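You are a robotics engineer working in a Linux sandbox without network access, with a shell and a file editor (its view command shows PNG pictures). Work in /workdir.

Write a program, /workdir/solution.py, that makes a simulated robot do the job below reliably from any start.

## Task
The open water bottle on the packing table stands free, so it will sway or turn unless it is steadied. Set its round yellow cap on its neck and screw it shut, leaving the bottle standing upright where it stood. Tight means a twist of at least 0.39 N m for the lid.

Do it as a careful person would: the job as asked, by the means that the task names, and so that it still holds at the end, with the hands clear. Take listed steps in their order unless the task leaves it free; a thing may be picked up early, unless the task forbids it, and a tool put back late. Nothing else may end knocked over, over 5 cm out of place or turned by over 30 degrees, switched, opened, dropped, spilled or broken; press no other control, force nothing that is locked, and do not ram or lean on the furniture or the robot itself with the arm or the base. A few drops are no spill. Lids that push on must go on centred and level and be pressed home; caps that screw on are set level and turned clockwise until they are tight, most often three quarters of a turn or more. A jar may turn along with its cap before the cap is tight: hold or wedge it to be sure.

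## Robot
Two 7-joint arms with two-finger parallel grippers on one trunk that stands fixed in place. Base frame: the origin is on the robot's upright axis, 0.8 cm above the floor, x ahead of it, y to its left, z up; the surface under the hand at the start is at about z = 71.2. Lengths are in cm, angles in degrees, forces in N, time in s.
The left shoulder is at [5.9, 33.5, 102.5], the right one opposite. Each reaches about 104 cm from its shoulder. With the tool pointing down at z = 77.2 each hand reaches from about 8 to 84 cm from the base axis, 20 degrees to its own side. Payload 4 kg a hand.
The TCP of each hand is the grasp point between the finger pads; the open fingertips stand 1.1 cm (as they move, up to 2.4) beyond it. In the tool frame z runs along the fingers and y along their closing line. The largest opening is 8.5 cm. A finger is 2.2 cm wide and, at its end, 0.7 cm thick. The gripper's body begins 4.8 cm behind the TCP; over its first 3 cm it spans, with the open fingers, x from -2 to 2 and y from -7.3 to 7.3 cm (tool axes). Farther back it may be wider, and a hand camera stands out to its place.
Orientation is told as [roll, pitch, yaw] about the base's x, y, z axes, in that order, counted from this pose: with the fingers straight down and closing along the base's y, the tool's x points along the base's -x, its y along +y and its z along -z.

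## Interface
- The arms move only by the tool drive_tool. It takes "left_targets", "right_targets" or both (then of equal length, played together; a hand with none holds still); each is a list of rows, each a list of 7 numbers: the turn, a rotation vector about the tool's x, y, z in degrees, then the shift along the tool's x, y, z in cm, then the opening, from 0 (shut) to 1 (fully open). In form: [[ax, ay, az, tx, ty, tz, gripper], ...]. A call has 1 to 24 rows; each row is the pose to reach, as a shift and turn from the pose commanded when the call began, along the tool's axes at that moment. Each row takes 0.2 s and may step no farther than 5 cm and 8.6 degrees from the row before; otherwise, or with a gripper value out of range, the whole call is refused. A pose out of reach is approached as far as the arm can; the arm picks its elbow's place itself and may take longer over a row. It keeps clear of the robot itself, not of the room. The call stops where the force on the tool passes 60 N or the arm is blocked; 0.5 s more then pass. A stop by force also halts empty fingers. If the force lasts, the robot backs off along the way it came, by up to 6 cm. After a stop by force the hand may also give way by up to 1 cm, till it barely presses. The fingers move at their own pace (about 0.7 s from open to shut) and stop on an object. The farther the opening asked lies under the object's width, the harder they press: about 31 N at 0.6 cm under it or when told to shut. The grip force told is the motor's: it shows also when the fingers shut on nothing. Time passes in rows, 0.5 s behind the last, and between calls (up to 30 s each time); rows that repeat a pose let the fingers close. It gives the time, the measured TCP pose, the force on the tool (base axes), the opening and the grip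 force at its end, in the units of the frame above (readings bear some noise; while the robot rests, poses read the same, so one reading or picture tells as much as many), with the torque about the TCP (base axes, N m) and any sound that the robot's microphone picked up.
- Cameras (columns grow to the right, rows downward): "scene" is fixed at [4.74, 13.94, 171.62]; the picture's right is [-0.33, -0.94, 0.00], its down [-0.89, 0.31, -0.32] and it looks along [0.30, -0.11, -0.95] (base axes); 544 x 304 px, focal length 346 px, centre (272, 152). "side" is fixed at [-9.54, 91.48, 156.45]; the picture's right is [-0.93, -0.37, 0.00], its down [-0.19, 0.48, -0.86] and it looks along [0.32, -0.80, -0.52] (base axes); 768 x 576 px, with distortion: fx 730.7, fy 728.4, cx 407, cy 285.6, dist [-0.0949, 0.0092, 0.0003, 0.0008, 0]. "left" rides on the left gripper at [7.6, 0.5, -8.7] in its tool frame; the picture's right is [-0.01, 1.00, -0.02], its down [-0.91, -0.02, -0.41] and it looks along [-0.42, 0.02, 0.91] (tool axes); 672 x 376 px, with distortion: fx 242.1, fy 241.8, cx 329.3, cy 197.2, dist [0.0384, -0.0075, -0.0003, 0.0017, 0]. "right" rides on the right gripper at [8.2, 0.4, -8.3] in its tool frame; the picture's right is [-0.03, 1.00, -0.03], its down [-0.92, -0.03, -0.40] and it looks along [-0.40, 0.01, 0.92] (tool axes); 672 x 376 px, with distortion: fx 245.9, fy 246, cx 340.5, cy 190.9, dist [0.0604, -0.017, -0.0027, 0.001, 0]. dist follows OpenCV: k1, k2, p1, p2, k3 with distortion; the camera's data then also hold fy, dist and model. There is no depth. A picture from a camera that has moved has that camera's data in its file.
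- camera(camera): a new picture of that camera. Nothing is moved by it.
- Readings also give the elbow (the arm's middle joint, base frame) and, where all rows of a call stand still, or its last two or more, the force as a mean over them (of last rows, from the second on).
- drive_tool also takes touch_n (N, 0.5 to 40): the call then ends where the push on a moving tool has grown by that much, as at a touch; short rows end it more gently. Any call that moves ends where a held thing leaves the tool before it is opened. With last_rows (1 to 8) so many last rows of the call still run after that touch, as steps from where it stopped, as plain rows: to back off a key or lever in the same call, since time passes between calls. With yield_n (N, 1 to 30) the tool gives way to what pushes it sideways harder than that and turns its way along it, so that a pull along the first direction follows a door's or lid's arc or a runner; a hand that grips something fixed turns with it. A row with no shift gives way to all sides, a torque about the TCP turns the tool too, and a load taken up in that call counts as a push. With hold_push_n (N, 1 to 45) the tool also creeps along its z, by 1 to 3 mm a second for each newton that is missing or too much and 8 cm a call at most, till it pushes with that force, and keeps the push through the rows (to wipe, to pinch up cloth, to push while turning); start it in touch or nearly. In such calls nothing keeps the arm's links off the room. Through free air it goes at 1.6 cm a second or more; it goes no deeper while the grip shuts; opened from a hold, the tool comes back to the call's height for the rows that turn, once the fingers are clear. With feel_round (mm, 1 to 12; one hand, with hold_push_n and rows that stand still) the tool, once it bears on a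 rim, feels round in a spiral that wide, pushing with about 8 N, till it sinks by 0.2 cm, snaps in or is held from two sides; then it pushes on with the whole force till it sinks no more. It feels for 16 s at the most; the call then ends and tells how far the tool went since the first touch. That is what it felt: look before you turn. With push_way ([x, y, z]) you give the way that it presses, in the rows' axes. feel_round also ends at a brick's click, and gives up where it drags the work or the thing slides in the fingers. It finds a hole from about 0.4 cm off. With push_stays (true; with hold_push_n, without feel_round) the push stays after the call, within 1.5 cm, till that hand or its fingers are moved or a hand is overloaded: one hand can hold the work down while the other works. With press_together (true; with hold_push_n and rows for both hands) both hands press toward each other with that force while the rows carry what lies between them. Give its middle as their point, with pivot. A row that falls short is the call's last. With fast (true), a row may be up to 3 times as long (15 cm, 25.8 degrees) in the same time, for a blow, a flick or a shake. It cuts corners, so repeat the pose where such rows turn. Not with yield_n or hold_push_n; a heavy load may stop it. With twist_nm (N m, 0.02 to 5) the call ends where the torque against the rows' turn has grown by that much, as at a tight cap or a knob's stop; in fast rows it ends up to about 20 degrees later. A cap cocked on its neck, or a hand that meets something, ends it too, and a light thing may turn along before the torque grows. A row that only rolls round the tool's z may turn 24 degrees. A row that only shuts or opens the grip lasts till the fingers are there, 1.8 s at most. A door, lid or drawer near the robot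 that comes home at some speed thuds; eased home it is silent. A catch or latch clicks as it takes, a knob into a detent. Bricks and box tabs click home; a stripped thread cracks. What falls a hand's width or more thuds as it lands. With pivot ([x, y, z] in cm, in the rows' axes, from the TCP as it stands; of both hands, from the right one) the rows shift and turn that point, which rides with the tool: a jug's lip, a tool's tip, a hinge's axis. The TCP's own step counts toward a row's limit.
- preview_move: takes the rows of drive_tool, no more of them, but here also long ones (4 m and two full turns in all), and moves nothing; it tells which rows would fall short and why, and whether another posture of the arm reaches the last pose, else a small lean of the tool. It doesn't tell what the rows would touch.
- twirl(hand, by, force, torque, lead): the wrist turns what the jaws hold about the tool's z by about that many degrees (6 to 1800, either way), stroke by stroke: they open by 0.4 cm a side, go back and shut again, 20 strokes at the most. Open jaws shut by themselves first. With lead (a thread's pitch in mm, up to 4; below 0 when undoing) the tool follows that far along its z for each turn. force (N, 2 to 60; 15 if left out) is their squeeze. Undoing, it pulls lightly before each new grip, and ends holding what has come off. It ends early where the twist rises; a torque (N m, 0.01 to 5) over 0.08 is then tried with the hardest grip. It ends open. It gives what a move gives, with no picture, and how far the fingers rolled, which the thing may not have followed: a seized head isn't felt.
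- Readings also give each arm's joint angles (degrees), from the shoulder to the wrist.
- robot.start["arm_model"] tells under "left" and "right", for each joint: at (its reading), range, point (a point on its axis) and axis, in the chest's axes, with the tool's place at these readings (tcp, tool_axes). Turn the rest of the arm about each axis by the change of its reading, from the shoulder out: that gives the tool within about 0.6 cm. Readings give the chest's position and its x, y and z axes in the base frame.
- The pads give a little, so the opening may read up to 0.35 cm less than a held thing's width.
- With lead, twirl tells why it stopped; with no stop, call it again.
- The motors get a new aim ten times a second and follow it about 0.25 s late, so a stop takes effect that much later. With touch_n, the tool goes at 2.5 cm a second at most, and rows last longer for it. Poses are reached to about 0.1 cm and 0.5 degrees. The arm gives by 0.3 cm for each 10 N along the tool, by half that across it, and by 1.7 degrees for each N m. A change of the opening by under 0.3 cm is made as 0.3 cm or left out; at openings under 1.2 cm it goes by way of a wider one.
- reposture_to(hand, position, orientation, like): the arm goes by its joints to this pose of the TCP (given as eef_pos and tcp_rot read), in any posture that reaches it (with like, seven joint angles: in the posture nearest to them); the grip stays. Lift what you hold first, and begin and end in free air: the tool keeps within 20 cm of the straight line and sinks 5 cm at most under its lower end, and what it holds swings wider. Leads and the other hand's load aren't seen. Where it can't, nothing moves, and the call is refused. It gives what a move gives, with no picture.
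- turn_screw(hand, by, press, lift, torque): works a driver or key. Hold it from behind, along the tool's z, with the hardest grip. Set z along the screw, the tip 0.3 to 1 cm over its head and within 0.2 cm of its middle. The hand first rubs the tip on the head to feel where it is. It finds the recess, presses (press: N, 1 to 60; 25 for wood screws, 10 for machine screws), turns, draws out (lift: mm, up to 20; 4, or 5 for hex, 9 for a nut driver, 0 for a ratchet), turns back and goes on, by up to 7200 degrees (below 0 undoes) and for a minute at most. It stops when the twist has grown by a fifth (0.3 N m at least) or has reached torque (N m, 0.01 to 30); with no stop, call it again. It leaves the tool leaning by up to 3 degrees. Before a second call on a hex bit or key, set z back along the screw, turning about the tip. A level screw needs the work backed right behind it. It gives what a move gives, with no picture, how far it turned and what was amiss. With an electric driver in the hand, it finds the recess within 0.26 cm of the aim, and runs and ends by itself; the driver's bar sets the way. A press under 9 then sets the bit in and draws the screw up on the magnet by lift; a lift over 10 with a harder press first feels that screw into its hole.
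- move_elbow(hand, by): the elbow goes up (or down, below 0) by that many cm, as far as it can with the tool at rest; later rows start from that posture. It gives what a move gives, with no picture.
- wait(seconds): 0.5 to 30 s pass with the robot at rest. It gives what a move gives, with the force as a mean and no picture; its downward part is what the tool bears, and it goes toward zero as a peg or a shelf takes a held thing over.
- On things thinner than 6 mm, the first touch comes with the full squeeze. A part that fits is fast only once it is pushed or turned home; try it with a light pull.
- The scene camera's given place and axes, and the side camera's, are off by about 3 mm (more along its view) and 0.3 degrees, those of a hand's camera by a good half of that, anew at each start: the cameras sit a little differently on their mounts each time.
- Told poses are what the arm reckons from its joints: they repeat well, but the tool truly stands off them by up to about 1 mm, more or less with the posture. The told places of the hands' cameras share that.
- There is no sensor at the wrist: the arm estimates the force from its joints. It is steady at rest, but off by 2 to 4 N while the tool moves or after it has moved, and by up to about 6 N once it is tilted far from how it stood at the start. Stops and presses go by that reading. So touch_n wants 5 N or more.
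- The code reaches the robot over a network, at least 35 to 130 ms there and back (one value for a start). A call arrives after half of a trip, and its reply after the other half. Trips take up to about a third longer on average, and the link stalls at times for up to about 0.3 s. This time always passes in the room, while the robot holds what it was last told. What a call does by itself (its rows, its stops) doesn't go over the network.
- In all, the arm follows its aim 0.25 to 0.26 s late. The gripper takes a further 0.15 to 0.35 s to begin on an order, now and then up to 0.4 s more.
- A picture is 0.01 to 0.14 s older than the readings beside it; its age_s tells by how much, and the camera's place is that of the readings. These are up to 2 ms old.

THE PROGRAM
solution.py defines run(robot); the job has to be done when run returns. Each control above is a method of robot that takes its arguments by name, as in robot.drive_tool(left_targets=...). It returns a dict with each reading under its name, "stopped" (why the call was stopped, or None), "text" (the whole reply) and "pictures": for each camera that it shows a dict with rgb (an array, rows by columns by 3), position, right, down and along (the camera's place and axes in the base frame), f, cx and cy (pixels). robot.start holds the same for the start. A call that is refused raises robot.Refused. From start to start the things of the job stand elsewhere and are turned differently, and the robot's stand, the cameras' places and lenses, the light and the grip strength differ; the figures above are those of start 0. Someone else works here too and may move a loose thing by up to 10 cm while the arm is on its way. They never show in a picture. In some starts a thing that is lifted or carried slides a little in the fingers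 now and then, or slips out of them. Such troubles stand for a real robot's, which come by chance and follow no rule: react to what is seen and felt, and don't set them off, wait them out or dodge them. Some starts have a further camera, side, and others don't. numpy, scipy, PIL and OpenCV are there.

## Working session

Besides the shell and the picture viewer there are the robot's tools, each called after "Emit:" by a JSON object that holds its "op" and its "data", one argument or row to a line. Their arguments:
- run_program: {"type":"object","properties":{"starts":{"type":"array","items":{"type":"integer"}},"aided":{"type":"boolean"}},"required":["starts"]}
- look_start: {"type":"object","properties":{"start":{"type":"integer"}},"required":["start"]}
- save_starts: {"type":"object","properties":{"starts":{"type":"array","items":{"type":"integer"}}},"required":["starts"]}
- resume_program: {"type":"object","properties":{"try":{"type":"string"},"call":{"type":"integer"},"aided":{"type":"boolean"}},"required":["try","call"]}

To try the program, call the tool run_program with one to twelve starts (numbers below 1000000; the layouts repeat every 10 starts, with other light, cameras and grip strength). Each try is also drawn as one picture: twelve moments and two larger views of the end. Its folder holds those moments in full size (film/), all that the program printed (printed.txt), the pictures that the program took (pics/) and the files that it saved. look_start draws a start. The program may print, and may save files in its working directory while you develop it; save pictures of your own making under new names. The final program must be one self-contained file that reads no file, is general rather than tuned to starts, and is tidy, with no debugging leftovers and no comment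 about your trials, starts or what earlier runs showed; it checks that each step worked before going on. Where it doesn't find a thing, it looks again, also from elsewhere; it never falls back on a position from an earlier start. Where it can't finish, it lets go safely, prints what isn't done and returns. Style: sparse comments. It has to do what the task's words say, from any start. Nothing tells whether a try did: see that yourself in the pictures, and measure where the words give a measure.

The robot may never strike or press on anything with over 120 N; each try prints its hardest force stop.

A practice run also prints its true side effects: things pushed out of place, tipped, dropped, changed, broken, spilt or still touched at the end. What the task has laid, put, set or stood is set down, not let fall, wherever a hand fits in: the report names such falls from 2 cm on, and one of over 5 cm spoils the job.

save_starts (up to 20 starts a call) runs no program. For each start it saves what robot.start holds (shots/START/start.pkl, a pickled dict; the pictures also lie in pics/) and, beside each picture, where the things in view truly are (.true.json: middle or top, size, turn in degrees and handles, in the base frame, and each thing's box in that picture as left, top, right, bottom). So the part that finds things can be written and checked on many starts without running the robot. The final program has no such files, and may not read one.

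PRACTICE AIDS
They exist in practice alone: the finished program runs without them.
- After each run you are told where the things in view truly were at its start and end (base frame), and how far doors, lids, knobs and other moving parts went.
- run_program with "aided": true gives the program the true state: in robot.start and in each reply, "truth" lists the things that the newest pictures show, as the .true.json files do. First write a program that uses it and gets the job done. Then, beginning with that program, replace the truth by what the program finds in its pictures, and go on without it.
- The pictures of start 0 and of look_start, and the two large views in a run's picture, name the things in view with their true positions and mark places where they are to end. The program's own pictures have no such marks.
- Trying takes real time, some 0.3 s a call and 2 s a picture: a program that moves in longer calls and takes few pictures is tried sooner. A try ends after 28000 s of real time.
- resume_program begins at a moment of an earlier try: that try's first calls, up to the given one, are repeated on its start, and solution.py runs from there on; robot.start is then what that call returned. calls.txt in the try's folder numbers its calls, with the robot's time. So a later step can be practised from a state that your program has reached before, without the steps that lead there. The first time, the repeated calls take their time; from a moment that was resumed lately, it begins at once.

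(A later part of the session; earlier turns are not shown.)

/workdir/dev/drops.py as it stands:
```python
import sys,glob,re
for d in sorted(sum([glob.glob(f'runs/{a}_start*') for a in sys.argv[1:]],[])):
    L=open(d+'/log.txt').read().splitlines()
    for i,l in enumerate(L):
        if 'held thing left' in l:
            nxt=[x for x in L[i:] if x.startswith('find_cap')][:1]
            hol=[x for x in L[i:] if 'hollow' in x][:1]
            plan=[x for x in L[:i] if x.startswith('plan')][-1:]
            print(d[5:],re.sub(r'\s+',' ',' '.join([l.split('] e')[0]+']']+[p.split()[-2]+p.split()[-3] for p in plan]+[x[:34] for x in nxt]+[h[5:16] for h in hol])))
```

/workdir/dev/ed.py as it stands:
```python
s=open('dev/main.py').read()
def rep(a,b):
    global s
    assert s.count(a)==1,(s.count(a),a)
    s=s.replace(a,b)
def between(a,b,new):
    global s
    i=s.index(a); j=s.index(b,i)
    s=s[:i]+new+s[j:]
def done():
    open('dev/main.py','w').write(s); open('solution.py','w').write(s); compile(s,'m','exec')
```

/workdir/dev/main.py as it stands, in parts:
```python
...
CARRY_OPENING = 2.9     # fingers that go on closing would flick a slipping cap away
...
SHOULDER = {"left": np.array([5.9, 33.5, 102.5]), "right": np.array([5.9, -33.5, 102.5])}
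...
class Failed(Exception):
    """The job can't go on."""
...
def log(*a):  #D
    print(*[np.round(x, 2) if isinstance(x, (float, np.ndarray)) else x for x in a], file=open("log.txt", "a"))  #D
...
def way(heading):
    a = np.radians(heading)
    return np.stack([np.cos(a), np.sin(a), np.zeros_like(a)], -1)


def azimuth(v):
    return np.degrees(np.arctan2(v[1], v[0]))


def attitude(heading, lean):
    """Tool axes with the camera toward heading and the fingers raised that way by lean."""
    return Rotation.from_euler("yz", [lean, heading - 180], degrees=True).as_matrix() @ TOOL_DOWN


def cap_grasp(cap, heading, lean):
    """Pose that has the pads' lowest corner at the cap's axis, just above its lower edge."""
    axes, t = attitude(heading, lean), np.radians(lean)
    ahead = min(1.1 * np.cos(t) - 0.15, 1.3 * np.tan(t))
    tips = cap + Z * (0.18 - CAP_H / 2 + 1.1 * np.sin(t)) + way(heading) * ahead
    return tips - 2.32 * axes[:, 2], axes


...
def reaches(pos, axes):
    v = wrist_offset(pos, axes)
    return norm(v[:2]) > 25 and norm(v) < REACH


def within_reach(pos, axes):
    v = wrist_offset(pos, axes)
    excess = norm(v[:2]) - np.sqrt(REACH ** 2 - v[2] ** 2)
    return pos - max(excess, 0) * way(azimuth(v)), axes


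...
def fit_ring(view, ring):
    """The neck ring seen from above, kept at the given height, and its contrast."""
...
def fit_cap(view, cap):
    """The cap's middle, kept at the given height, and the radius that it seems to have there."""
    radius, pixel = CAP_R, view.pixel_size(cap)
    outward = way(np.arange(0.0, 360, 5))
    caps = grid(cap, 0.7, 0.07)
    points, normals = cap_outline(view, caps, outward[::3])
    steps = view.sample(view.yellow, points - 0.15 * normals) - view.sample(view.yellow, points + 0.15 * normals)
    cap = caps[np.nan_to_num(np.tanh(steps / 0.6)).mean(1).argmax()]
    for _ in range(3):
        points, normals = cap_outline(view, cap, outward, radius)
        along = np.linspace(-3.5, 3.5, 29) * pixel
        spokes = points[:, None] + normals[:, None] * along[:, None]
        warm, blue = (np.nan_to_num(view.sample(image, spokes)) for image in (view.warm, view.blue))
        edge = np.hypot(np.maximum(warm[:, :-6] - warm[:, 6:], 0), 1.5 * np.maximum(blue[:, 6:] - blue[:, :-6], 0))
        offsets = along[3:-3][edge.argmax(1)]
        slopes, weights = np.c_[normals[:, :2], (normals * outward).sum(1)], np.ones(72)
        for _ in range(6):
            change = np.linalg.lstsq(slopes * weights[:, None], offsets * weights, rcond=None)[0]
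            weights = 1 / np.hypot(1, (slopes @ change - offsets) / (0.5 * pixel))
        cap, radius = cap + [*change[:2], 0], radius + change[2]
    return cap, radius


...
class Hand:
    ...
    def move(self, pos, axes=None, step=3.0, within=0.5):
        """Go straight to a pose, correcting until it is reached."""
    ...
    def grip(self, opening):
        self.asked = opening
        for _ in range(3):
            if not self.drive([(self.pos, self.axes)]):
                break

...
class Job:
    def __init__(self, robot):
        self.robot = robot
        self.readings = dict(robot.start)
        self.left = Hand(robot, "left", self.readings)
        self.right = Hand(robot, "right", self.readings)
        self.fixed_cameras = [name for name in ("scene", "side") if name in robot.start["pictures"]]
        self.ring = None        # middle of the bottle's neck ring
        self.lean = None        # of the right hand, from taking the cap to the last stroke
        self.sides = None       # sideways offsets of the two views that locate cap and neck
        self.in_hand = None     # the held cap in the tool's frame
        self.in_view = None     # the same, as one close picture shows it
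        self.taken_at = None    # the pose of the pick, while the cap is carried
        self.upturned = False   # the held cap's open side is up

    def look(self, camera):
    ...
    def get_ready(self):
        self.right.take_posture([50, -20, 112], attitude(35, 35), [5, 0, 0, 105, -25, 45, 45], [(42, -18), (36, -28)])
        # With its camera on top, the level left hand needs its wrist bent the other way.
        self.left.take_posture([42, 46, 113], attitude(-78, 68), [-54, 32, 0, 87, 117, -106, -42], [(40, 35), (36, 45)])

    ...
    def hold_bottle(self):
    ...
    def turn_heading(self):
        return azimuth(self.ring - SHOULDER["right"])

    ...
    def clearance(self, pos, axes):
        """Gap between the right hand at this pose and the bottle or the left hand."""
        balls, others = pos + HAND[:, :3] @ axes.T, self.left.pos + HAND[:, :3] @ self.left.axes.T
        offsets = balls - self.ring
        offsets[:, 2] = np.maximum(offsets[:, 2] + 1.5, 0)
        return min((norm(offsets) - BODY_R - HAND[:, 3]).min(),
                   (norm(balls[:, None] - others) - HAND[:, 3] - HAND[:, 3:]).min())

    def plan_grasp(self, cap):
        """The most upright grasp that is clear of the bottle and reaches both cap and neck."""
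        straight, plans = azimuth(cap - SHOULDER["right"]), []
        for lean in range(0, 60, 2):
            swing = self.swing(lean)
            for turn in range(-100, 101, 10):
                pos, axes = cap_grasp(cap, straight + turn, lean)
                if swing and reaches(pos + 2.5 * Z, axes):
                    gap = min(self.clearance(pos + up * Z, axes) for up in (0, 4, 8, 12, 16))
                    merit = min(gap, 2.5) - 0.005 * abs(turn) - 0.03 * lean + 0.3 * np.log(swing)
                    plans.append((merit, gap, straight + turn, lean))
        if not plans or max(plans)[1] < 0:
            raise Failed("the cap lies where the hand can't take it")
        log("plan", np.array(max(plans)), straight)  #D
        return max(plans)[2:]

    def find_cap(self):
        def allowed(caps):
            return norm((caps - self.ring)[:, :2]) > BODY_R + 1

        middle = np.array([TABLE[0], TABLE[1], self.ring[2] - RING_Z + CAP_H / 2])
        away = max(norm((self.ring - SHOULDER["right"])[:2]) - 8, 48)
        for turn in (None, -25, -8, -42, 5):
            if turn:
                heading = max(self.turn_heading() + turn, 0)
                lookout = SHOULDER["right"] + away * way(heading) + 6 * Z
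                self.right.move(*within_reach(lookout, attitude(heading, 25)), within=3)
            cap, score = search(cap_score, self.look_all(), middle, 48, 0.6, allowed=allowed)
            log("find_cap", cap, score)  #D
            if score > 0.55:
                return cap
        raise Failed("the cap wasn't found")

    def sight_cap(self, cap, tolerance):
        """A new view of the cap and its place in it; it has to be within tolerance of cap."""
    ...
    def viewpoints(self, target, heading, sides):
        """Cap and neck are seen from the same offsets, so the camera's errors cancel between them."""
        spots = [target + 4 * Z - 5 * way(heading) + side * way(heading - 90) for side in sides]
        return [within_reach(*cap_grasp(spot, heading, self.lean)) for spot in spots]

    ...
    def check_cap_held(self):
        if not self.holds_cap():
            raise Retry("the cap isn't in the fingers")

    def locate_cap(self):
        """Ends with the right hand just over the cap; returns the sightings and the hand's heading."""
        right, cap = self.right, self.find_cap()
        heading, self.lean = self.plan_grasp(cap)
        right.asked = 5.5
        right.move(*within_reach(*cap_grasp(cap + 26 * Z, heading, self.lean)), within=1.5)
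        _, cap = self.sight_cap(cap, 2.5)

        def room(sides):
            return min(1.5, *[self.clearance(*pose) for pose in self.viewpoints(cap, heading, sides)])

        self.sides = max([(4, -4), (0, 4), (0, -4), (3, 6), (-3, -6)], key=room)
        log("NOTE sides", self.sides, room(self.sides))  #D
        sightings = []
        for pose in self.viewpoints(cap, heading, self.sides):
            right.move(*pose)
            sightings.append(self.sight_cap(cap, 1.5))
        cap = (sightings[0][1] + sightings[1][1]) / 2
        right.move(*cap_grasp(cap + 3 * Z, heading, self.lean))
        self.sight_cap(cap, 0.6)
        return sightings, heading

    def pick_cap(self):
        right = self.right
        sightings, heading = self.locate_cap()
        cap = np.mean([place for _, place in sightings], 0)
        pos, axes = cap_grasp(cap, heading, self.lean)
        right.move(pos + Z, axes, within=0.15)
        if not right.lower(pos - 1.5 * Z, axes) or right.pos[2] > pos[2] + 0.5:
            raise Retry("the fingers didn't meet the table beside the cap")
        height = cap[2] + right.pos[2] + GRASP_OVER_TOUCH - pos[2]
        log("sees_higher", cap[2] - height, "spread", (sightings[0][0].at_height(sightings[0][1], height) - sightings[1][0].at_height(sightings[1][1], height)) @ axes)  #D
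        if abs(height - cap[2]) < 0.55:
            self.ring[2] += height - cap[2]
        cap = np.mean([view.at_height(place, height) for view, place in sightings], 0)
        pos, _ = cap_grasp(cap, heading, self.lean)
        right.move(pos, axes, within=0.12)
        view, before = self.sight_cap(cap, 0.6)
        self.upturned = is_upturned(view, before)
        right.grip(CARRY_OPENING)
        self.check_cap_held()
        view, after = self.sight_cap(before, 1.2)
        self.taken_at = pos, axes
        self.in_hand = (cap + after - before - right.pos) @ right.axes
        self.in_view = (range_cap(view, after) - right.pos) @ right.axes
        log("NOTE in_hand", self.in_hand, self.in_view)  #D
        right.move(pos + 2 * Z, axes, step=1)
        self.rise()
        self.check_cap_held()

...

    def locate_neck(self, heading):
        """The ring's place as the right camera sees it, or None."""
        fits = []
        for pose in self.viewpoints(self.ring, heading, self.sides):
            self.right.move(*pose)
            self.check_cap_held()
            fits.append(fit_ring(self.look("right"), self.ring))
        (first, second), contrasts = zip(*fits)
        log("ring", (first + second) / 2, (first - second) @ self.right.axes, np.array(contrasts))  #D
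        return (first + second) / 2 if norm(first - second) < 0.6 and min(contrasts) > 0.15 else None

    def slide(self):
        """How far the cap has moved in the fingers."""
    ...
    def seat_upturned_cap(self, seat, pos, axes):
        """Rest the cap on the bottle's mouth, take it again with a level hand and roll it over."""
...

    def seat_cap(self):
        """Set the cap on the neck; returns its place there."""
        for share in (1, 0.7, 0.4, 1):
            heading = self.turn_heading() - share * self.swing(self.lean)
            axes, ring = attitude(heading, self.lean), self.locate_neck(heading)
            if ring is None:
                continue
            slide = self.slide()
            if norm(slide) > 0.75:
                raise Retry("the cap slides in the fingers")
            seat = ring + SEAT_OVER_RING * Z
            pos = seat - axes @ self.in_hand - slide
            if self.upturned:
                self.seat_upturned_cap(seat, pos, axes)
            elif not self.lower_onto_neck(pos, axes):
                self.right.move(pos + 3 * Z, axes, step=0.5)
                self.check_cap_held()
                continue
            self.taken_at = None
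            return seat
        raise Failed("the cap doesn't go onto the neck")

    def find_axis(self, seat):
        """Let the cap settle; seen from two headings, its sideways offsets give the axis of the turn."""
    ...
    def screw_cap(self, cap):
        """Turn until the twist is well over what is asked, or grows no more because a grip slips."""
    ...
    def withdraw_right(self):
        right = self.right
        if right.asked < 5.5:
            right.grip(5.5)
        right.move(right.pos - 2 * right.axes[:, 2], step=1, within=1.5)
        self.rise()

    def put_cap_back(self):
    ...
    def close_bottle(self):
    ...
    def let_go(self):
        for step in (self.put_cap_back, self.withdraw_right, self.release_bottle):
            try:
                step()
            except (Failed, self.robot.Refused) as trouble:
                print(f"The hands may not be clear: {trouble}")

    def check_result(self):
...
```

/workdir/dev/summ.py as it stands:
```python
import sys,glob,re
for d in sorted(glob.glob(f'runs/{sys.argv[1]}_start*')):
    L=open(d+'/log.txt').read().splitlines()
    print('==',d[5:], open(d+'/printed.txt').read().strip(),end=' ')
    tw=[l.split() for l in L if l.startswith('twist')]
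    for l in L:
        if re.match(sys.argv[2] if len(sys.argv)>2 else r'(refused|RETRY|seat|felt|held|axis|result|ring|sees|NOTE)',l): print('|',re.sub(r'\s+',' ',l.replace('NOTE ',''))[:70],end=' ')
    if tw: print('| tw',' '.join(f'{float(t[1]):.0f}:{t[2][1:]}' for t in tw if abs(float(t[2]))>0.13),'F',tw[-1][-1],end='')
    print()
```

```bash
cd /workdir && cp dev/main.py dev/main_v3.py && python - <<'E'
import sys; sys.path.insert(0,'dev')
from ed import *
between('''    def plan_grasp(self, cap):''','''    def find_cap''','''    def plan_grasp(self, cap):
        """Choose a grasp that is clear of the bottle and reaches both cap and neck; returns its heading."""
        # A fallen cap may lie by other things: leaning keeps the hand's bulk back from them.
        best_lean = 24 if self.picks else 0
        straight, plans = azimuth(cap - SHOULDER["right"]), []
        for lean in range(0, 60, 2):
            swing = self.swing(lean)
            for turn in range(-100, 101, 10):
                pos, axes = cap_grasp(cap, straight + turn, lean)
                if swing and reaches(pos + 2.5 * Z, axes):
                    gap = min(self.clearance(pos + up * Z, axes) for up in (0, 4, 8, 12, 16))
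                    merit = min(gap, 2.5) - 0.005 * abs(turn) - 0.03 * abs(lean - best_lean) + 0.3 * np.log(swing)
                    plans.append((merit, gap, straight + turn, lean))
        if not plans or max(plans)[1] < 0:
            raise Failed("the cap lies where the hand can't take it")
        log("plan", np.array(max(plans)), straight)  #D
        heading, self.lean = max(plans)[2:]

        def room(sides):
            return min(1.5, *[self.clearance(*pose) for pose in self.viewpoints(cap, heading, sides)])

        self.sides = max([(4, -4), (0, 4), (0, -4), (3, 6), (-3, -6)], key=room)
        log("NOTE sides", self.sides, room(self.sides))  #D
        return heading

''')
between('''    def locate_cap(self):''','''        sightings = []''','''    def locate_cap(self, cap, heading):
        """Ends with the right hand just over the cap; returns two sightings of it."""
        right = self.right
        right.move(*within_reach(*cap_grasp(cap + 26 * Z, heading, self.lean)), within=1.5)
        _, cap = self.sight_cap(cap, 2.5)
''')
rep('''        return sightings, heading

    def pick_cap(self):
        right = self.right
        sightings, heading = self.locate_cap()
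''','''        return sightings

    def pick_cap(self, cap, heading):
        right, sightings = self.right, self.locate_cap(cap, heading)
''')
rep("right.pos[2] > pos[2] + 0.5:","right.pos[2] > pos[2] + 0.6:")
rep('''        if abs(height - cap[2]) < 0.55:
            self.ring[2] += height - cap[2]
''','''        if not self.picks and abs(height - cap[2]) < 0.55:
            self.ring[2] += height - cap[2]
        self.picks += 1
''')
rep('''        self.upturned = False ''','''        self.picks = 0
        self.upturned = False ''')
between('''    def locate_neck(self, heading):''','''        log("ring"''','''    def view_neck(self, share):
        """The heading for setting the cap on, this share of the swing round, and two views from it."""
        heading, views = self.turn_heading() - share * self.swing(self.lean), []
        for pose in self.viewpoints(self.ring, heading, self.sides):
            self.right.move(*pose)
            views.append(self.look("right"))
        return heading, views

    def locate_neck(self, views):
        """The ring's place as the right camera sees it, or None."""
        (first, second), contrasts = zip(*[fit_ring(view, self.ring) for view in views])
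''')
between('''    def seat_cap(self):''','''            slide = self.slide()''','''    def seat_cap(self, seen):
        """Set the cap on the neck; returns its place there."""
        for share in (None, 0.7, 0.4, 1):
            heading, views = self.view_neck(share) if share else seen
            axes, ring = attitude(heading, self.lean), self.locate_neck(views)
            if ring is None:
                continue
            self.right.move(*within_reach(*cap_grasp(ring + 4 * Z + 5 * way(heading - 90), heading, self.lean)))
            self.check_cap_held()
''')
rep('''        for _ in range(6):
            try:
                self.pick_cap()
                self.screw_cap(self.find_axis(self.seat_cap()))
''','''        self.right.asked = 5.5
        for _ in range(8):
            try:
                cap = self.find_cap()
                heading = self.plan_grasp(cap)
                neck = self.view_neck(1)
                self.pick_cap(cap, heading)
                self.screw_cap(self.find_axis(self.seat_cap(neck)))
''')
done()
E
```

```text
(no output)
```

Emit:
{"op": "run_program", "data": {
  "starts": [102,104,107,113,114,5,122,123,126,128,129,130],
  "aided": true
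}}

```text
start 102: the program ran to its end; ended at 213 s after 162 calls; force stops 0; side effects: none; picture: runs/045_start102/film.png
truly, at the start (base frame, cm): water bottle middle [38.2, 30.0, 82.8], turned -159.0 degrees; lid middle [40.9, -9.2, 72.8], turned 51.0 degrees; storage box rear latch middle [61.4, 12.2, 86.1], turned to 92.0 degrees (shut 0.0, open 120.0); spare zip bag middle [56.5, 1.4, 72.3]; spare zip bag middle [56.6, 1.6, 72.4]; spare zip bag middle [56.9, 2.2, 72.5]; spare zip bag middle [57.0, 1.9, 72.4]; spare zip bag middle [56.8, 2.3, 72.3]; spare zip bag middle [57.1, 1.8, 72.2]; cotton swab pack middle [63.0, -11.3, 76.7], turned 85.0 degrees; cotton swab pack middle [63.4, -18.3, 78.5], turned 84.0 degrees; cotton swab pack middle [63.4, -11.1, 74.9], turned 85.0 degrees; cotton swab pack middle [65.6, -18.1, 76.7], turned 85.0 degrees; cotton swab pack middle [65.3, -10.2, 73.1], turned 85.0 degrees; cotton swab pack middle [66.2, -17.6, 74.9], turned 86.0 degrees; cotton swab pack middle [64.3, -24.3, 76.7], turned 87.0 degrees
truly, at the end (base frame, cm): water bottle middle [38.3, 30.0, 82.8], turned -157.0 degrees; lid middle [38.3, 30.0, 93.2], turned -158.0 degrees; sponge middle [52.3, 31.5, 73.8]; storage box rear latch middle [61.4, 12.2, 86.1], turned to 92.0 degrees (shut 0.0, open 120.0); card packing tray middle [64.7, 45.1, 75.2], turned 87.0 degrees; cotton swab middle [65.6, 23.4, 74.2], turned 101.0 degrees; cotton swab middle [66.3, 22.7, 75.0], turned 103.0 degrees; cotton swab middle [68.0, 22.4, 77.2], turned 112.0 degrees; cotton swab middle [66.6, 22.8, 73.9], turned 83.0 degrees; cotton swab middle [68.2, 21.2, 76.3], turned -78.0 degrees; cotton swab middle [69.0, 20.8, 76.9], turned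 87.0 degrees; cotton swab middle [67.8, 23.0, 74.5], turned 105.0 degrees; cotton swab middle [67.6, 25.9, 73.5], turned 162.0 degrees; cotton swab middle [68.3, 20.6, 75.4], turned 113.0 degrees; cotton swab middle [68.9, 20.2, 76.3], turned 110.0 degrees; cotton swab middle [67.8, 23.2, 73.9], turned -103.0 degrees
truly, parts that move: storage box rear latch turns from 0 (shut) to 120 (open) degrees: 92 at the start, 92 to 92 on the way, 92 at the end

start 104: the program ran to its end; ended at 140 s after 108 calls; force stops 0; side effects: none; picture: runs/045_start104/film.png
truly, at the start (base frame, cm): water bottle middle [50.1, 17.3, 82.4], turned 15.0 degrees; storage box rear latch middle [62.8, 10.7, 85.7], turned to 92.0 degrees (shut 0.0, open 120.0); sponge middle [57.4, 26.4, 73.4]; lid middle [38.9, -13.3, 72.4], turned 33.0 degrees; cotton swab pack middle [64.2, -13.1, 76.3], turned 89.0 degrees; cotton swab pack middle [64.3, -19.9, 78.1], turned 83.0 degrees; cotton swab middle [69.5, 20.8, 76.8], turned 111.0 degrees; cotton swab middle [67.8, 21.2, 74.6], turned 102.0 degrees; cotton swab middle [69.7, 19.6, 75.9], turned -79.0 degrees; spare zip bag middle [57.7, 0.0, 71.9]; spare zip bag middle [57.8, 0.1, 72.0]; cotton swab middle [70.5, 19.2, 76.5], turned 86.0 degrees; cotton swab middle [67.1, 21.8, 73.8], turned 100.0 degrees; spare zip bag middle [58.1, 0.7, 72.1]; spare zip bag middle [58.2, 0.5, 72.0]; cotton swab pack middle [64.5, -12.7, 74.5], turned 89.0 degrees
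truly, at the end (base frame, cm): water bottle middle [50.2, 17.3, 82.4], turned 11.0 degrees; lid middle [50.2, 17.3, 92.8], turned 111.0 degrees; sponge middle [57.4, 26.4, 73.4]; storage box rear latch middle [62.8, 10.7, 85.7], turned to 92.0 degrees (shut 0.0, open 120.0); cotton swab middle [67.1, 21.8, 73.8], turned 100.0 degrees; cotton swab middle [67.8, 21.2, 74.6], turned 102.0 degrees; cotton swab middle [68.1, 21.2, 73.5], turned 83.0 degrees; cotton swab middle [69.5, 20.8, 76.8], turned 111.0 degrees; cotton swab middle [69.2, 24.3, 73.1], turned 161.0 degrees; cotton swab middle [69.3, 21.4, 74.1], turned 104.0 degrees; cotton swab middle [69.7, 19.6, 75.9], turned -79.0 degrees; cotton swab middle [69.3, 21.6, 73.5], turned -104.0 degrees; cotton swab middle [69.2, 22.2, 72.7], turned 85.0 degrees; cotton swab middle [69.8, 19.0, 75.0], turned 112.0 degrees; cotton swab middle [70.5, 19.2, 76.5], turned 86.0 degrees; cotton swab middle [70.8, 23.0, 74.3], turned -162.0 degrees
truly, parts that move: storage box rear latch turns from 0 (shut) to 120 (open) degrees: 92 at the start, 92 to 92 on the way, 92 at the end

start 107: the program ran to its end; ended at 158 s after 123 calls; force stops 0; side effects: none; picture: runs/045_start107/film.png
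truly, at the start (base frame, cm): water bottle middle [72.1, 8.0, 83.1], turned -121.0 degrees
truly, at the end (base frame, cm): water bottle middle [72.2, 8.0, 83.1], turned -127.0 degrees; lid middle [72.2, 8.0, 93.5], turned -173.0 degrees; sponge middle [81.5, 31.1, 74.1]; storage box rear latch middle [91.9, 16.4, 86.5], turned to 92.0 degrees (shut 0.0, open 120.0); spare zip bag middle [88.8, 5.8, 72.9]; spare zip bag middle [88.7, 5.9, 72.6]; spare zip bag middle [88.5, 5.0, 72.6]; spare zip bag middle [88.6, 5.2, 72.8]; spare zip bag middle [89.0, 5.6, 72.7]; spare zip bag middle [89.1, 5.5, 72.5]; cotton swab middle [94.5, 28.1, 74.6], turned 109.0 degrees; cotton swab middle [95.3, 27.5, 75.3], turned 111.0 degrees; cotton swab middle [95.7, 27.6, 74.3], turned 91.0 degrees; cotton swab middle [97.1, 27.4, 77.5], turned 119.0 degrees; cotton swab middle [97.4, 26.3, 76.6], turned -71.0 degrees; cotton swab middle [97.6, 25.6, 75.7], turned 121.0 degrees
truly, parts that move: storage box rear latch turns from 0 (shut) to 120 (open) degrees: 92 at the start, 92 to 92 on the way, 92 at the end

start 113: the program ran to its end; ended at 139 s after 108 calls; force stops 0; side effects: none; picture: runs/045_start113/film.png
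truly, at the start (base frame, cm): water bottle middle [53.8, 15.4, 82.2], turned -174.0 degrees; lid middle [66.2, -15.8, 72.2], turned 114.0 degrees
truly, at the end (base frame, cm): water bottle middle [53.7, 15.3, 82.2], turned -174.0 degrees; lid middle [53.7, 15.3, 92.5], turned -154.0 degrees; sponge middle [69.1, 29.5, 73.2]; storage box rear latch middle [79.3, 16.3, 85.5], turned to 92.0 degrees (shut 0.0, open 120.0); cotton swab middle [81.5, 28.0, 73.6], turned 111.0 degrees; spare zip bag middle [76.5, 5.6, 71.9]; cotton swab middle [82.3, 27.5, 74.3], turned 113.0 degrees; spare zip bag middle [76.4, 5.7, 71.6]; spare zip bag middle [76.3, 4.8, 71.7]; spare zip bag middle [76.4, 5.0, 71.8]; spare zip bag middle [76.7, 5.4, 71.7]; spare zip bag middle [76.9, 5.3, 71.6]; cotton swab middle [82.7, 27.6, 73.3], turned 93.0 degrees; cotton swab middle [84.1, 27.5, 76.5], turned 121.0 degrees; cotton swab middle [83.2, 30.8, 72.8], turned 172.0 degrees; cotton swab middle [83.8, 28.0, 73.9], turned 114.0 degrees
truly, parts that move: storage box rear latch turns from 0 (shut) to 120 (open) degrees: 92 at the start, 92 to 92 on the way, 92 at the end

start 114: the program ran to its end; ended at 147 s after 109 calls; force stops 0; side effects: none; picture: runs/045_start114/film.png
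truly, at the start (base frame, cm): water bottle middle [50.1, 17.3, 82.1], turned 15.0 degrees; storage box rear latch middle [62.8, 10.7, 85.4], turned to 92.0 degrees (shut 0.0, open 120.0); lid middle [38.9, -13.3, 72.1], turned 33.0 degrees; cotton swab pack middle [64.3, -19.9, 77.7], turned 83.0 degrees; cotton swab pack middle [64.2, -13.1, 75.9], turned 89.0 degrees; cotton swab pack middle [64.5, -12.7, 74.1], turned 89.0 degrees; spare zip bag middle [57.7, 0.0, 71.6]; spare zip bag middle [57.8, 0.1, 71.7]; spare zip bag middle [58.1, 0.7, 71.8]; spare zip bag middle [58.2, 0.5, 71.6]; spare zip bag middle [58.0, 0.8, 71.5]; spare zip bag middle [58.3, 0.4, 71.4]; cotton swab pack middle [66.4, -19.7, 75.9], turned 84.0 degrees; sponge middle [57.4, 26.4, 73.0]; cotton swab pack middle [65.1, -25.9, 75.9], turned 86.0 degrees; cotton swab pack middle [66.4, -11.7, 72.3], turned 89.0 degrees
truly, at the end (base frame, cm): water bottle middle [50.1, 17.3, 82.1], turned 12.0 degrees; lid middle [50.1, 17.3, 92.4], turned 111.0 degrees; sponge middle [57.4, 26.4, 73.0]; storage box rear latch middle [62.8, 10.7, 85.4], turned to 92.0 degrees (shut 0.0, open 120.0); cotton swab middle [67.1, 21.8, 73.5], turned 100.0 degrees; cotton swab middle [67.8, 21.2, 74.2], turned 102.0 degrees; cotton swab middle [68.1, 21.2, 73.2], turned 83.0 degrees; cotton swab middle [69.5, 20.8, 76.4], turned 111.0 degrees; cotton swab middle [69.2, 24.3, 72.7], turned 161.0 degrees; cotton swab middle [69.3, 21.4, 73.7], turned 104.0 degrees; cotton swab middle [69.7, 19.6, 75.5], turned -79.0 degrees; cotton swab middle [69.3, 21.6, 73.1], turned -104.0 degrees; cotton swab middle [69.2, 22.2, 72.4], turned 85.0 degrees; cotton swab middle [69.8, 19.0, 74.7], turned 112.0 degrees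; cotton swab middle [70.5, 19.2, 76.1], turned 86.0 degrees; cotton swab middle [70.8, 23.0, 73.9], turned -162.0 degrees
truly, parts that move: storage box rear latch turns from 0 (shut) to 120 (open) degrees: 92 at the start, 92 to 92 on the way, 92 at the end

start 5: the program ran to its end; ended at 152 s after 121 calls; force stops 0; side effects: none; picture: runs/045_start5/film.png
truly, at the start (base frame, cm): water bottle middle [74.5, 14.9, 81.9], turned -31.0 degrees
truly, at the end (base frame, cm): water bottle middle [74.6, 15.2, 81.9], turned -38.0 degrees; lid middle [74.6, 15.2, 92.3], turned -135.0 degrees; sponge middle [85.1, 19.7, 72.9]; storage box rear latch middle [94.0, 3.6, 85.2], turned to 92.0 degrees (shut 0.0, open 120.0); card packing tray middle [97.0, 36.6, 74.3], turned 87.0 degrees; cotton swab middle [98.0, 14.8, 73.3], turned 102.0 degrees; cotton swab middle [98.7, 14.2, 74.1], turned 104.0 degrees; cotton swab middle [100.5, 13.9, 76.2], turned 112.0 degrees; cotton swab middle [99.1, 14.2, 73.0], turned 84.0 degrees; cotton swab middle [100.1, 17.3, 72.6], turned 163.0 degrees; cotton swab middle [100.7, 12.7, 75.4], turned -78.0 degrees; cotton swab middle [101.5, 12.2, 76.0], turned 87.0 degrees; cotton swab middle [100.3, 14.5, 73.6], turned 105.0 degrees; cotton swab middle [101.4, 11.6, 75.4], turned 111.0 degrees; cotton swab middle [100.1, 15.3, 72.2], turned 87.0 degrees; cotton swab middle [100.8, 12.0, 74.5], turned 113.0 degrees
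truly, parts that move: storage box rear latch turns from 0 (shut) to 120 (open) degrees: 92 at the start, 92 to 92 on the way, 92 at the end

start 122: the program ran to its end; ended at 134 s after 110 calls; force stops 0; side effects: none; picture: runs/045_start122/film.png
truly, at the start (base frame, cm): water bottle middle [38.2, 30.0, 81.7], turned -159.0 degrees; storage box rear latch middle [61.4, 12.2, 85.0], turned to 92.0 degrees (shut 0.0, open 120.0); lid middle [40.9, -9.2, 71.7], turned 51.0 degrees; spare zip bag middle [56.5, 1.4, 71.2]; spare zip bag middle [56.6, 1.6, 71.3]; spare zip bag middle [56.9, 2.2, 71.4]; spare zip bag middle [57.0, 2.0, 71.2]; spare zip bag middle [56.8, 2.3, 71.1]; spare zip bag middle [57.1, 1.9, 71.1]; card packing tray middle [64.7, 45.2, 74.0], turned 87.0 degrees; cotton swab pack middle [63.0, -11.3, 75.5], turned 85.0 degrees; cotton swab pack middle [63.4, -11.1, 73.7], turned 85.0 degrees; cotton swab pack middle [63.4, -18.3, 77.3], turned 84.0 degrees; check scale tare button middle [66.3, 77.7, 72.9], slid to -0.0 (shut 0.0, open 0.2); sponge middle [52.3, 31.5, 72.7]; cotton swab pack middle [65.3, -10.1, 71.9], turned 85.0 degrees
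truly, at the end (base frame, cm): water bottle middle [38.3, 30.0, 81.7], turned -157.0 degrees; lid middle [38.3, 30.0, 92.0], turned 143.0 degrees; sponge middle [52.3, 31.5, 72.7]; storage box rear latch middle [61.4, 12.2, 85.0], turned to 92.0 degrees (shut 0.0, open 120.0); card packing tray middle [64.7, 45.2, 74.0], turned 87.0 degrees; cotton swab middle [65.6, 23.4, 73.1], turned 101.0 degrees; cotton swab middle [66.3, 22.7, 73.8], turned 103.0 degrees; cotton swab middle [68.0, 22.4, 76.0], turned 112.0 degrees; cotton swab middle [66.6, 22.8, 72.8], turned 83.0 degrees; cotton swab middle [68.2, 21.3, 75.2], turned -78.0 degrees; cotton swab middle [69.0, 20.8, 75.7], turned 87.0 degrees; cotton swab middle [67.8, 23.0, 73.4], turned 105.0 degrees; cotton swab middle [68.9, 20.2, 75.2], turned 110.0 degrees; cotton swab middle [68.3, 20.6, 74.3], turned 113.0 degrees; cotton swab middle [67.8, 23.2, 72.7], turned -103.0 degrees; cotton swab middle [67.6, 23.9, 72.0], turned 86.0 degrees
truly, parts that move: storage box rear latch turns from 0 (shut) to 120 (open) degrees: 92 at the start, 92 to 92 on the way, 92 at the end; check scale tare button slides from 0 (shut) to 2 (open) mm: -0 at the start, -0 to -0 on the way, -0 at the end

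start 123: the program ran to its end; ended at 157 s after 123 calls; force stops 0; side effects: none; picture: runs/045_start123/film.png
truly, at the start (base frame, cm): water bottle middle [53.8, 15.4, 82.6], turned -174.0 degrees
truly, at the end (base frame, cm): water bottle middle [53.7, 15.7, 82.6], turned 170.0 degrees; lid middle [53.7, 15.7, 92.9], turned -173.0 degrees; sponge middle [69.1, 29.5, 73.6]; storage box rear latch middle [79.3, 16.3, 85.9], turned to 92.0 degrees (shut 0.0, open 120.0); cotton swab middle [81.5, 28.1, 74.0], turned 111.0 degrees; cotton swab middle [82.3, 27.5, 74.7], turned 113.0 degrees; spare zip bag middle [76.5, 5.6, 72.3]; spare zip bag middle [76.4, 5.7, 72.0]; spare zip bag middle [76.3, 4.8, 72.1]; spare zip bag middle [76.4, 5.0, 72.2]; spare zip bag middle [76.7, 5.5, 72.1]; spare zip bag middle [76.9, 5.4, 72.0]; cotton swab middle [82.7, 27.6, 73.7], turned 93.0 degrees; cotton swab middle [84.1, 27.5, 76.9], turned 121.0 degrees; cotton swab middle [83.2, 30.8, 73.2], turned 172.0 degrees; cotton swab middle [83.8, 28.0, 74.3], turned 114.0 degrees
truly, parts that move: storage box rear latch turns from 0 (shut) to 120 (open) degrees: 92 at the start, 92 to 92 on the way, 92 at the end

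start 126: the program ran to its end; ended at 138 s after 107 calls; force stops 0; side effects: none; picture: runs/045_start126/film.png
truly, at the start (base frame, cm): water bottle middle [37.2, -4.0, 82.6], turned -140.0 degrees; storage box rear latch middle [60.0, 9.3, 85.9], turned to 92.0 degrees (shut 0.0, open 120.0); sponge middle [51.4, 23.4, 73.5]; spare zip bag middle [55.3, -0.7, 72.3]; spare zip bag middle [55.1, -1.3, 72.2]; spare zip bag middle [55.3, -0.6, 72.0]; spare zip bag middle [55.5, -0.9, 72.1]; spare zip bag middle [55.0, -1.5, 72.0]; spare zip bag middle [55.6, -1.0, 71.9]; cotton swab middle [68.0, 14.2, 76.7], turned 151.0 degrees; cotton swab middle [66.7, 19.5, 76.9], turned 111.0 degrees; cotton swab middle [67.6, 17.8, 76.6], turned 86.0 degrees; cotton swab middle [66.8, 18.3, 76.0], turned -79.0 degrees; cotton swab middle [67.5, 17.2, 76.0], turned 110.0 degrees; cotton swab pack middle [61.8, -21.2, 78.2], turned 84.0 degrees; cotton swab middle [67.9, 9.8, 74.9], turned 99.0 degrees
truly, at the end (base frame, cm): water bottle middle [37.3, -4.1, 82.6], turned -139.0 degrees; lid middle [37.3, -4.1, 92.9], turned -120.0 degrees; storage box rear latch middle [60.0, 9.3, 85.9], turned to 92.0 degrees (shut 0.0, open 120.0); spare zip bag middle [55.3, -0.7, 72.3]; sponge middle [51.4, 23.4, 73.5]; spare zip bag middle [55.0, -1.5, 72.0]; spare zip bag middle [55.3, -0.6, 72.0]; spare zip bag middle [55.1, -1.3, 72.2]; spare zip bag middle [55.5, -0.9, 72.1]; spare zip bag middle [55.6, -1.0, 71.9]; cotton swab pack middle [63.3, -14.4, 76.4], turned 84.0 degrees; cotton swab pack middle [61.8, -21.2, 78.2], turned 84.0 degrees; cotton swab pack middle [63.7, -14.2, 74.6], turned 84.0 degrees; cotton swab pack middle [65.6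, -13.3, 72.8], turned 84.0 degrees; cotton swab pack middle [63.9, -21.0, 76.4], turned 85.0 degrees; cotton swab pack middle [64.6, -20.6, 74.6], turned 86.0 degrees
truly, parts that move: storage box rear latch turns from 0 (shut) to 120 (open) degrees: 92 at the start, 92 to 92 on the way, 92 at the end

start 128: the program ran to its end; ended at 133 s after 109 calls; force stops 0; side effects: none; picture: runs/045_start128/film.png
truly, at the start (base frame, cm): water bottle middle [47.7, 5.2, 83.6], turned -152.0 degrees; storage box rear latch middle [62.6, 22.6, 87.0], turned to 92.0 degrees (shut 0.0, open 120.0); spare zip bag middle [59.2, 12.1, 73.3]; spare zip bag middle [59.0, 11.5, 73.3]; spare zip bag middle [58.9, 11.3, 73.1]; spare zip bag middle [59.1, 12.2, 73.1]; spare zip bag middle [59.4, 11.9, 73.2]; spare zip bag middle [59.5, 11.8, 73.0]; lid middle [54.2, -3.2, 73.6], turned 84.0 degrees; cotton swab pack middle [68.0, -7.6, 79.3], turned 90.0 degrees; cotton swab middle [70.0, 28.4, 77.8], turned 158.0 degrees; cotton swab middle [68.0, 33.5, 78.0], turned 118.0 degrees; cotton swab pack middle [69.5, -13.4, 77.5], turned 93.0 degrees; cotton swab middle [69.2, 31.9, 77.7], turned 93.0 degrees; cotton swab middle [68.3, 32.3, 77.1], turned -72.0 degrees; sponge middle [51.6, 43.1, 74.6]
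truly, at the end (base frame, cm): water bottle middle [47.8, 5.2, 83.6], turned -152.0 degrees; lid middle [47.8, 5.2, 94.0], turned -155.0 degrees; storage box rear latch middle [62.6, 22.6, 87.0], turned to 92.0 degrees (shut 0.0, open 120.0); spare zip bag middle [59.2, 12.1, 73.3]; spare zip bag middle [58.9, 11.3, 73.1]; spare zip bag middle [59.1, 12.2, 73.1]; spare zip bag middle [59.0, 11.5, 73.3]; spare zip bag middle [59.4, 11.9, 73.2]; spare zip bag middle [59.5, 11.8, 73.0]; cotton swab middle [70.4, 24.0, 76.0], turned 105.0 degrees; cotton swab middle [69.3, 26.0, 74.6], turned 115.0 degrees; cotton swab middle [70.0, 28.4, 77.8], turned 158.0 degrees; cotton swab middle [71.0, 24.3, 76.2], turned 148.0 degrees; cotton swab middle [66.2, 33.6, 75.8], turned 110.0 degrees; cotton swab middle [70.5, 25.4, 75.5], turned 82.0 degrees; cotton swab middle [65.5, 34.2, 75.0], turned 108.0 degrees
truly, parts that move: storage box rear latch turns from 0 (shut) to 120 (open) degrees: 92 at the start, 92 to 92 on the way, 92 at the end

start 129: the program ran to its end; ended at 139 s after 110 calls; force stops 0; side effects: none; picture: runs/045_start129/film.png
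truly, at the start (base frame, cm): water bottle middle [68.2, 7.2, 82.0], turned 65.0 degrees
truly, at the end (base frame, cm): water bottle middle [68.3, 7.1, 82.0], turned 67.0 degrees; lid middle [68.3, 7.1, 92.4], turned 141.0 degrees; sponge middle [86.9, 30.3, 73.0]; storage box rear latch middle [97.3, 13.2, 85.3], turned to 92.0 degrees (shut 0.0, open 120.0); spare zip bag middle [94.6, 2.6, 71.7]; spare zip bag middle [94.4, 2.7, 71.5]; spare zip bag middle [94.3, 1.7, 71.5]; spare zip bag middle [94.4, 2.0, 71.6]; spare zip bag middle [94.8, 2.4, 71.6]; spare zip bag middle [94.9, 2.3, 71.4]; cotton swab middle [99.5, 25.0, 73.4], turned 111.0 degrees; cotton swab middle [100.3, 24.4, 74.2], turned 113.0 degrees; cotton swab middle [100.7, 24.6, 73.1], turned 93.0 degrees; cotton swab middle [102.1, 24.4, 76.4], turned 121.0 degrees; cotton swab middle [102.5, 23.3, 75.5], turned -69.0 degrees; cotton swab middle [101.8, 25.0, 73.7], turned 114.0 degrees
truly, parts that move: storage box rear latch turns from 0 (shut) to 120 (open) degrees: 92 at the start, 92 to 92 on the way, 92 at the end

start 130: the program ran to its end; ended at 133 s after 108 calls; force stops 0; side effects: none; picture: runs/045_start130/film.png
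truly, at the start (base frame, cm): water bottle middle [26.2, 12.2, 83.2], turned 163.0 degrees; storage box rear latch middle [55.5, 18.5, 86.5], turned to 92.0 degrees (shut 0.0, open 120.0); sponge middle [46.3, 34.1, 74.2]; lid middle [45.8, -10.4, 73.2], turned 139.0 degrees; cotton swab middle [61.0, 29.4, 77.5], turned 117.0 degrees; cotton swab middle [62.2, 27.9, 77.2], turned 93.0 degrees; cotton swab middle [61.3, 28.2, 76.7], turned -73.0 degrees; cotton swab pack middle [60.7, -11.6, 78.8], turned 90.0 degrees; cotton swab middle [59.2, 29.5, 75.3], turned 109.0 degrees; cotton swab middle [63.0, 24.3, 77.4], turned 157.0 degrees; cotton swab middle [62.1, 27.3, 76.7], turned 116.0 degrees; cotton swab middle [58.5, 30.1, 74.6], turned 107.0 degrees; storage box middle [71.4, 32.5, 85.2], turned 110.0 degrees; cotton swab middle [61.5, 27.6, 75.8], turned 119.0 degrees; cotton swab middle [63.5, 28.6, 77.1], turned 149.0 degrees; cotton swab middle [63.7, 28.2, 76.8], turned -104.0 degrees
truly, at the end (base frame, cm): water bottle middle [26.2, 12.1, 83.2], turned 164.0 degrees; lid middle [26.2, 12.1, 93.6], turned -121.0 degrees; sponge middle [46.3, 34.1, 74.2]; storage box rear latch middle [55.5, 18.5, 86.5], turned to 92.0 degrees (shut 0.0, open 120.0); spare zip bag middle [52.0, 8.1, 72.9]; spare zip bag middle [51.9, 8.2, 72.6]; spare zip bag middle [51.7, 7.3, 72.7]; spare zip bag middle [51.8, 7.5, 72.8]; spare zip bag middle [52.2, 7.9, 72.8]; spare zip bag middle [52.3, 7.8, 72.6]; cotton swab middle [58.5, 30.1, 74.6], turned 107.0 degrees; cotton swab middle [59.2, 29.5, 75.3], turned 109.0 degrees; cotton swab middle [59.6, 29.6, 74.3], turned 89.0 degrees; cotton swab middle [61.0, 29.4, 77.5], turned 117.0 degrees; cotton swab middle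 [61.3, 28.2, 76.7], turned -73.0 degrees; cotton swab middle [60.8, 30.0, 74.9], turned 111.0 degrees
truly, parts that move: storage box rear latch turns from 0 (shut) to 120 (open) degrees: 92 at the start, 92 to 92 on the way, 92 at the end
```

```bash
cd /workdir && python dev/summ.py 045 '(RETRY|ring|seat|felt|held|NOTE (tight))' | sed 's/| tw.*//' | cut -c1-480; python dev/drops.py 045
```

```text
== 045_start102  | ring [38.28 30.03 92.17] [0.06 0.08 0.01] [0.56 0.57] | RETRY the cap isn't in the fingers | ring [38.29 30.09 92.17] [-0. 0.08 -0. ] [0.52 0.52] | held [-0.17 -0.16 -0.38] | seat [0.02 0.01 0.59] [ 4.1 -0.6 -0.8] | felt [-0.11 -0.42 0.07] [ 4. -1.8 -1.8] stopped in row 2 (right hand): | tight 268.0 0.65 
== 045_start104  | ring [50.44 17.28 91.75] [-0.03 0.12 -0. ] [0.6 0.76] | held [-0.03 -0.06 0.13] | seat [ 0.01 0. -0.1 ] [2.1 0.7 1.8] | tight 268.0 0.59 
== 045_start107  | ring [72.18 8.17 92.58] [0.04 0.06 0.02] [0.55 0.6 ] | held [ 0.01 -0.02 0.06] | seat [0.02 0.02 0.61] [ 1.2 -1.8 1.9] | felt [-0.11 -0.32 -0.01] [2.2 0.3 1. ] stopped in row 2 (right hand):  | tight 268.0 0.47 
== 045_start113  | ring [53.81 15.36 91.49] [0. 0.02 0. ] [0.6 0.66] | held [ 0.03 -0.02 0.04] | seat [0. 0.05 0. ] [0.9 0.2 0.3] | tight 268.0 0.59 
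== 045_start114  | ring [50.12 17.17 91.4 ] [-0.06 0.1 -0. ] [0.66 0.73] | held [ 0.02 -0.07 0.02] | seat [-0.01 0.08 0.65] [ 0.1 -0.1 1.7] | felt [0.19 0.07 0. ] [0.1 0. 1. ] stopped in row 2 (right hand): it sa | tight 268.0 0.59 
== 045_start122  | ring [38.33 30.15 91. ] [-0.01 0.16 -0. ] [0.6 0.57] | held [ 0.01 -0.03 -0.06] | seat [-0.04 0.03 -0.04] [ 2.2 -1.4 2.2] | tight 268.0 0.59 
== 045_start123  | ring [53.96 15.54 91.87] [ 0.02 -0.04 0. ] [0.66 0.67] | held [0.03 0.09 0.08] | seat [-0.02 0.05 -0.01] [0.1 0.3 1.7] | tight 286.0 0.41 
== 045_start126  | ring [37.07 -4.02 91.91] [-0.03 0.03 0. ] [0.6 0.74] | held [0.06 0.02 0.09] | seat [-0.01 -0.04 -0.05] [ 0.9 -0.1 -0.2] | tight 265.0 0.59 
== 045_start128  | ring [47.79 5.18 92.99] [ 0.04 -0. 0. ] [0.66 0.76] | held [0.03 0.01 0.06] | seat [-0.03 0.03 -0.01] [-0.4 0.4 -0.1] | tight 268.0 0.59 
== 045_start129  | ring [68.31 7.3 91.41] [0.05 0.14 0.02] [0.4 0.39] | held [ 0.02 -0.03 0.01] | seat [ 0.03 -0.02 -0.01] [2.3 0.9 2.6] | tight 268.0 0.59 
== 045_start130  | ring [26.25 12.36 92.53] [ 0.03 0.09 -0. ] [0.75 0.72] | held [0.07 0.11 0.21] | seat [0.05 0.04 0.02] [ 0.9 -0.7 2.4] | tight 265.0 0.59 
== 045_start5  | ring [74.95 15.04 91.3 ] [0.04 0.05 0.03] [0.44 0.57] | held [-0.08 0.06 -0.23] | seat [-0.06 0.01 -0.07] [-1.7 -0.2 -1.8] | tight 271.0 0.47 
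045_start102  59.3 r [40.55 12.31 98.39] ]10. find_cap [41.8 11.8 72.82] 0.909 hollow 0.44
```

```bash
cd /workdir && for s in 107 123 5; do echo == $s; grep '^twist' runs/045_start$s/log.txt | awk '$2>=240' | sed 's/  */ /g; s/twist //' | cut -c1-70; done
```

```text
== 107
240.0 0.0 0.08 -0.15 [ 1.1 -0.4 0.4] 5.76 17.5
250.0 0.24 0.13 -0.31 [ 1.3 0.6 -0.2] 5.76 17.4
253.0 0.35 0.23 -0.31 [ 0.6 -0.7 -0.5] 5.76 18.0
256.0 0.41 0.32 -0.38 [ 0.9 -0.8 -0.1] 5.76 16.9
259.0 0.47 0.43 -0.49 [ 1.7 -0.9 0.1] 5.76 17.4
262.0 0.47 0.3 -0.39 [ 0.1 -1.3 0.4] 5.76 17.4
265.0 0.71 0.46 -0.52 [-0.3 -1.3 0.6] 5.76 17.0
268.0 0.35 0.34 -0.43 [-0.4 -1.7 0.4] 5.76 16.9
== 123
240.0 -0.06 0.03 0.54 [0.4 1.1 1.1] 5.72 13.7
250.0 0.18 0.08 0.37 [-0.6 1.7 0.1] 5.72 13.5
253.0 0.29 0.3 0.3 [-0.6 1.2 0.3] 5.72 13.9
256.0 0.35 0.27 0.19 [-0.8 0.5 0.8] 5.72 13.6
259.0 0.29 0.36 0.09 [0.2 0.5 1.9] 5.72 13.0
262.0 0.41 0.48 -0.01 [ 0.7 -0.6 0.4] 5.72 14.1
265.0 0.47 0.38 0.07 [ 0.2 -1.4 0.8] 5.72 14.1
268.0 0.29 0.4 0.08 [ 0.7 -0.5 0.4] 5.72 14.8
271.0 0.41 0.49 0.07 [-0.2 -0.4 0.7] 5.76 14.4
274.0 0.41 0.42 0.04 [-1. -0.3 1.1] 5.76 15.0
277.0 0.35 0.47 0.1 [ 0.4 -1. 0.9] 5.76 15.2
280.0 0.24 0.32 0.12 [0.2 0.2 1.9] 5.76 14.8
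283.0 0.35 0.2 0.17 [ 0.7 -0.3 1.9] 5.76 14.6
286.0 0.35 0.19 0.24 [ 0.4 -0.6 1.3] 5.72 14.0
== 5
240.0 -0.0 0.09 -0.05 [-0.5 -1.3 -3.4] 5.77 19.2
250.0 0.18 0.22 -0.3 [-3.1 -0.3 -2.5] 5.77 19.0
253.0 0.29 0.45 -0.25 [ 0.1 0.5 -3.2] 5.77 19.3
256.0 0.35 0.24 -0.32 [-1.7 1.8 -3.1] 5.77 19.5
259.0 0.41 0.38 -0.14 [-3.8 -0.8 -3.2] 5.77 19.5
262.0 0.47 0.36 -0.25 [-4.5 -0.8 -1.8] 5.77 19.2
265.0 0.47 0.45 -0.34 [-3.7 0.2 -2.7] 5.77 19.2
268.0 0.41 0.36 -0.44 [-4.2 0.9 -3.5] 5.77 18.1
271.0 0.29 0.34 -0.26 [-4. 1.7 -4. ] 5.74 16.8
```

```bash
cd /workdir && cat > dev/e10.py <<'E'


def run(robot):
    # harness: lay the cap back upside down, then run the real recovery; first finds are displaced on purpose
    job = Job(robot)
    job.get_ready()
    fb = job.find_bottle
    def wrong(views):
        fb(views); job.ring = job.ring + [4, -6, 0]; job.find_bottle = fb
    job.find_bottle = wrong
    job.hold_bottle()
    right = job.right
    right.asked = 5.5
    while True:
        try:
            cap = job.find_cap(); heading = job.plan_grasp(cap); neck = job.view_neck(1)
            job.pick_cap(cap, heading); taken = job.taken_at
            seat = job.seat_cap(neck); break
        except Retry:
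            job.put_cap_back(); job.withdraw_right()
    lower = job.lower_onto_neck
    def rest(pos, axes):
        right.move(pos + 2 * Z, axes); right.move(pos + 1.2 * Z, axes, within=0.08)
        return right.lower(pos, axes)
    job.lower_onto_neck = rest
    global RIM_OVER_SEAT
    keep, RIM_OVER_SEAT = RIM_OVER_SEAT, 0.5
    real = right.lower
    right.lower = lambda pos, axes: real(pos - 0.5 * Z, axes)
    job.seat_upturned_cap(seat, right.pos, right.axes)
    RIM_OVER_SEAT, job.lower_onto_neck, right.lower = keep, lower, real
    right.move(right.pos + 0.62 * Z, within=0.1)
    right.grip(CARRY_OPENING)
    job.taken_at = taken
    job.put_cap_back(); job.withdraw_right()
    log("NOTE ---- real")
    global search
    true_search = search
    search = lambda *a, **k: (np.zeros(3), 0)
    la, job.look_all = job.look_all, lambda: []
    try:
        job.find_cap()
    except Failed as e:
        log("NOTE ---- lookouts", e)
    search, job.look_all = true_search, la
    fc = job.find_cap
    def off():
        job.find_cap = fc
        return fc() + [-3, -6, 0]
    job.find_cap = off
    try:
        job.close_bottle()
    except Failed as e:
        print(e)
    job.let_go(); job.check_result()
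E
cat dev/main.py dev/e10.py > solution.py
```

```text
(no output)
```

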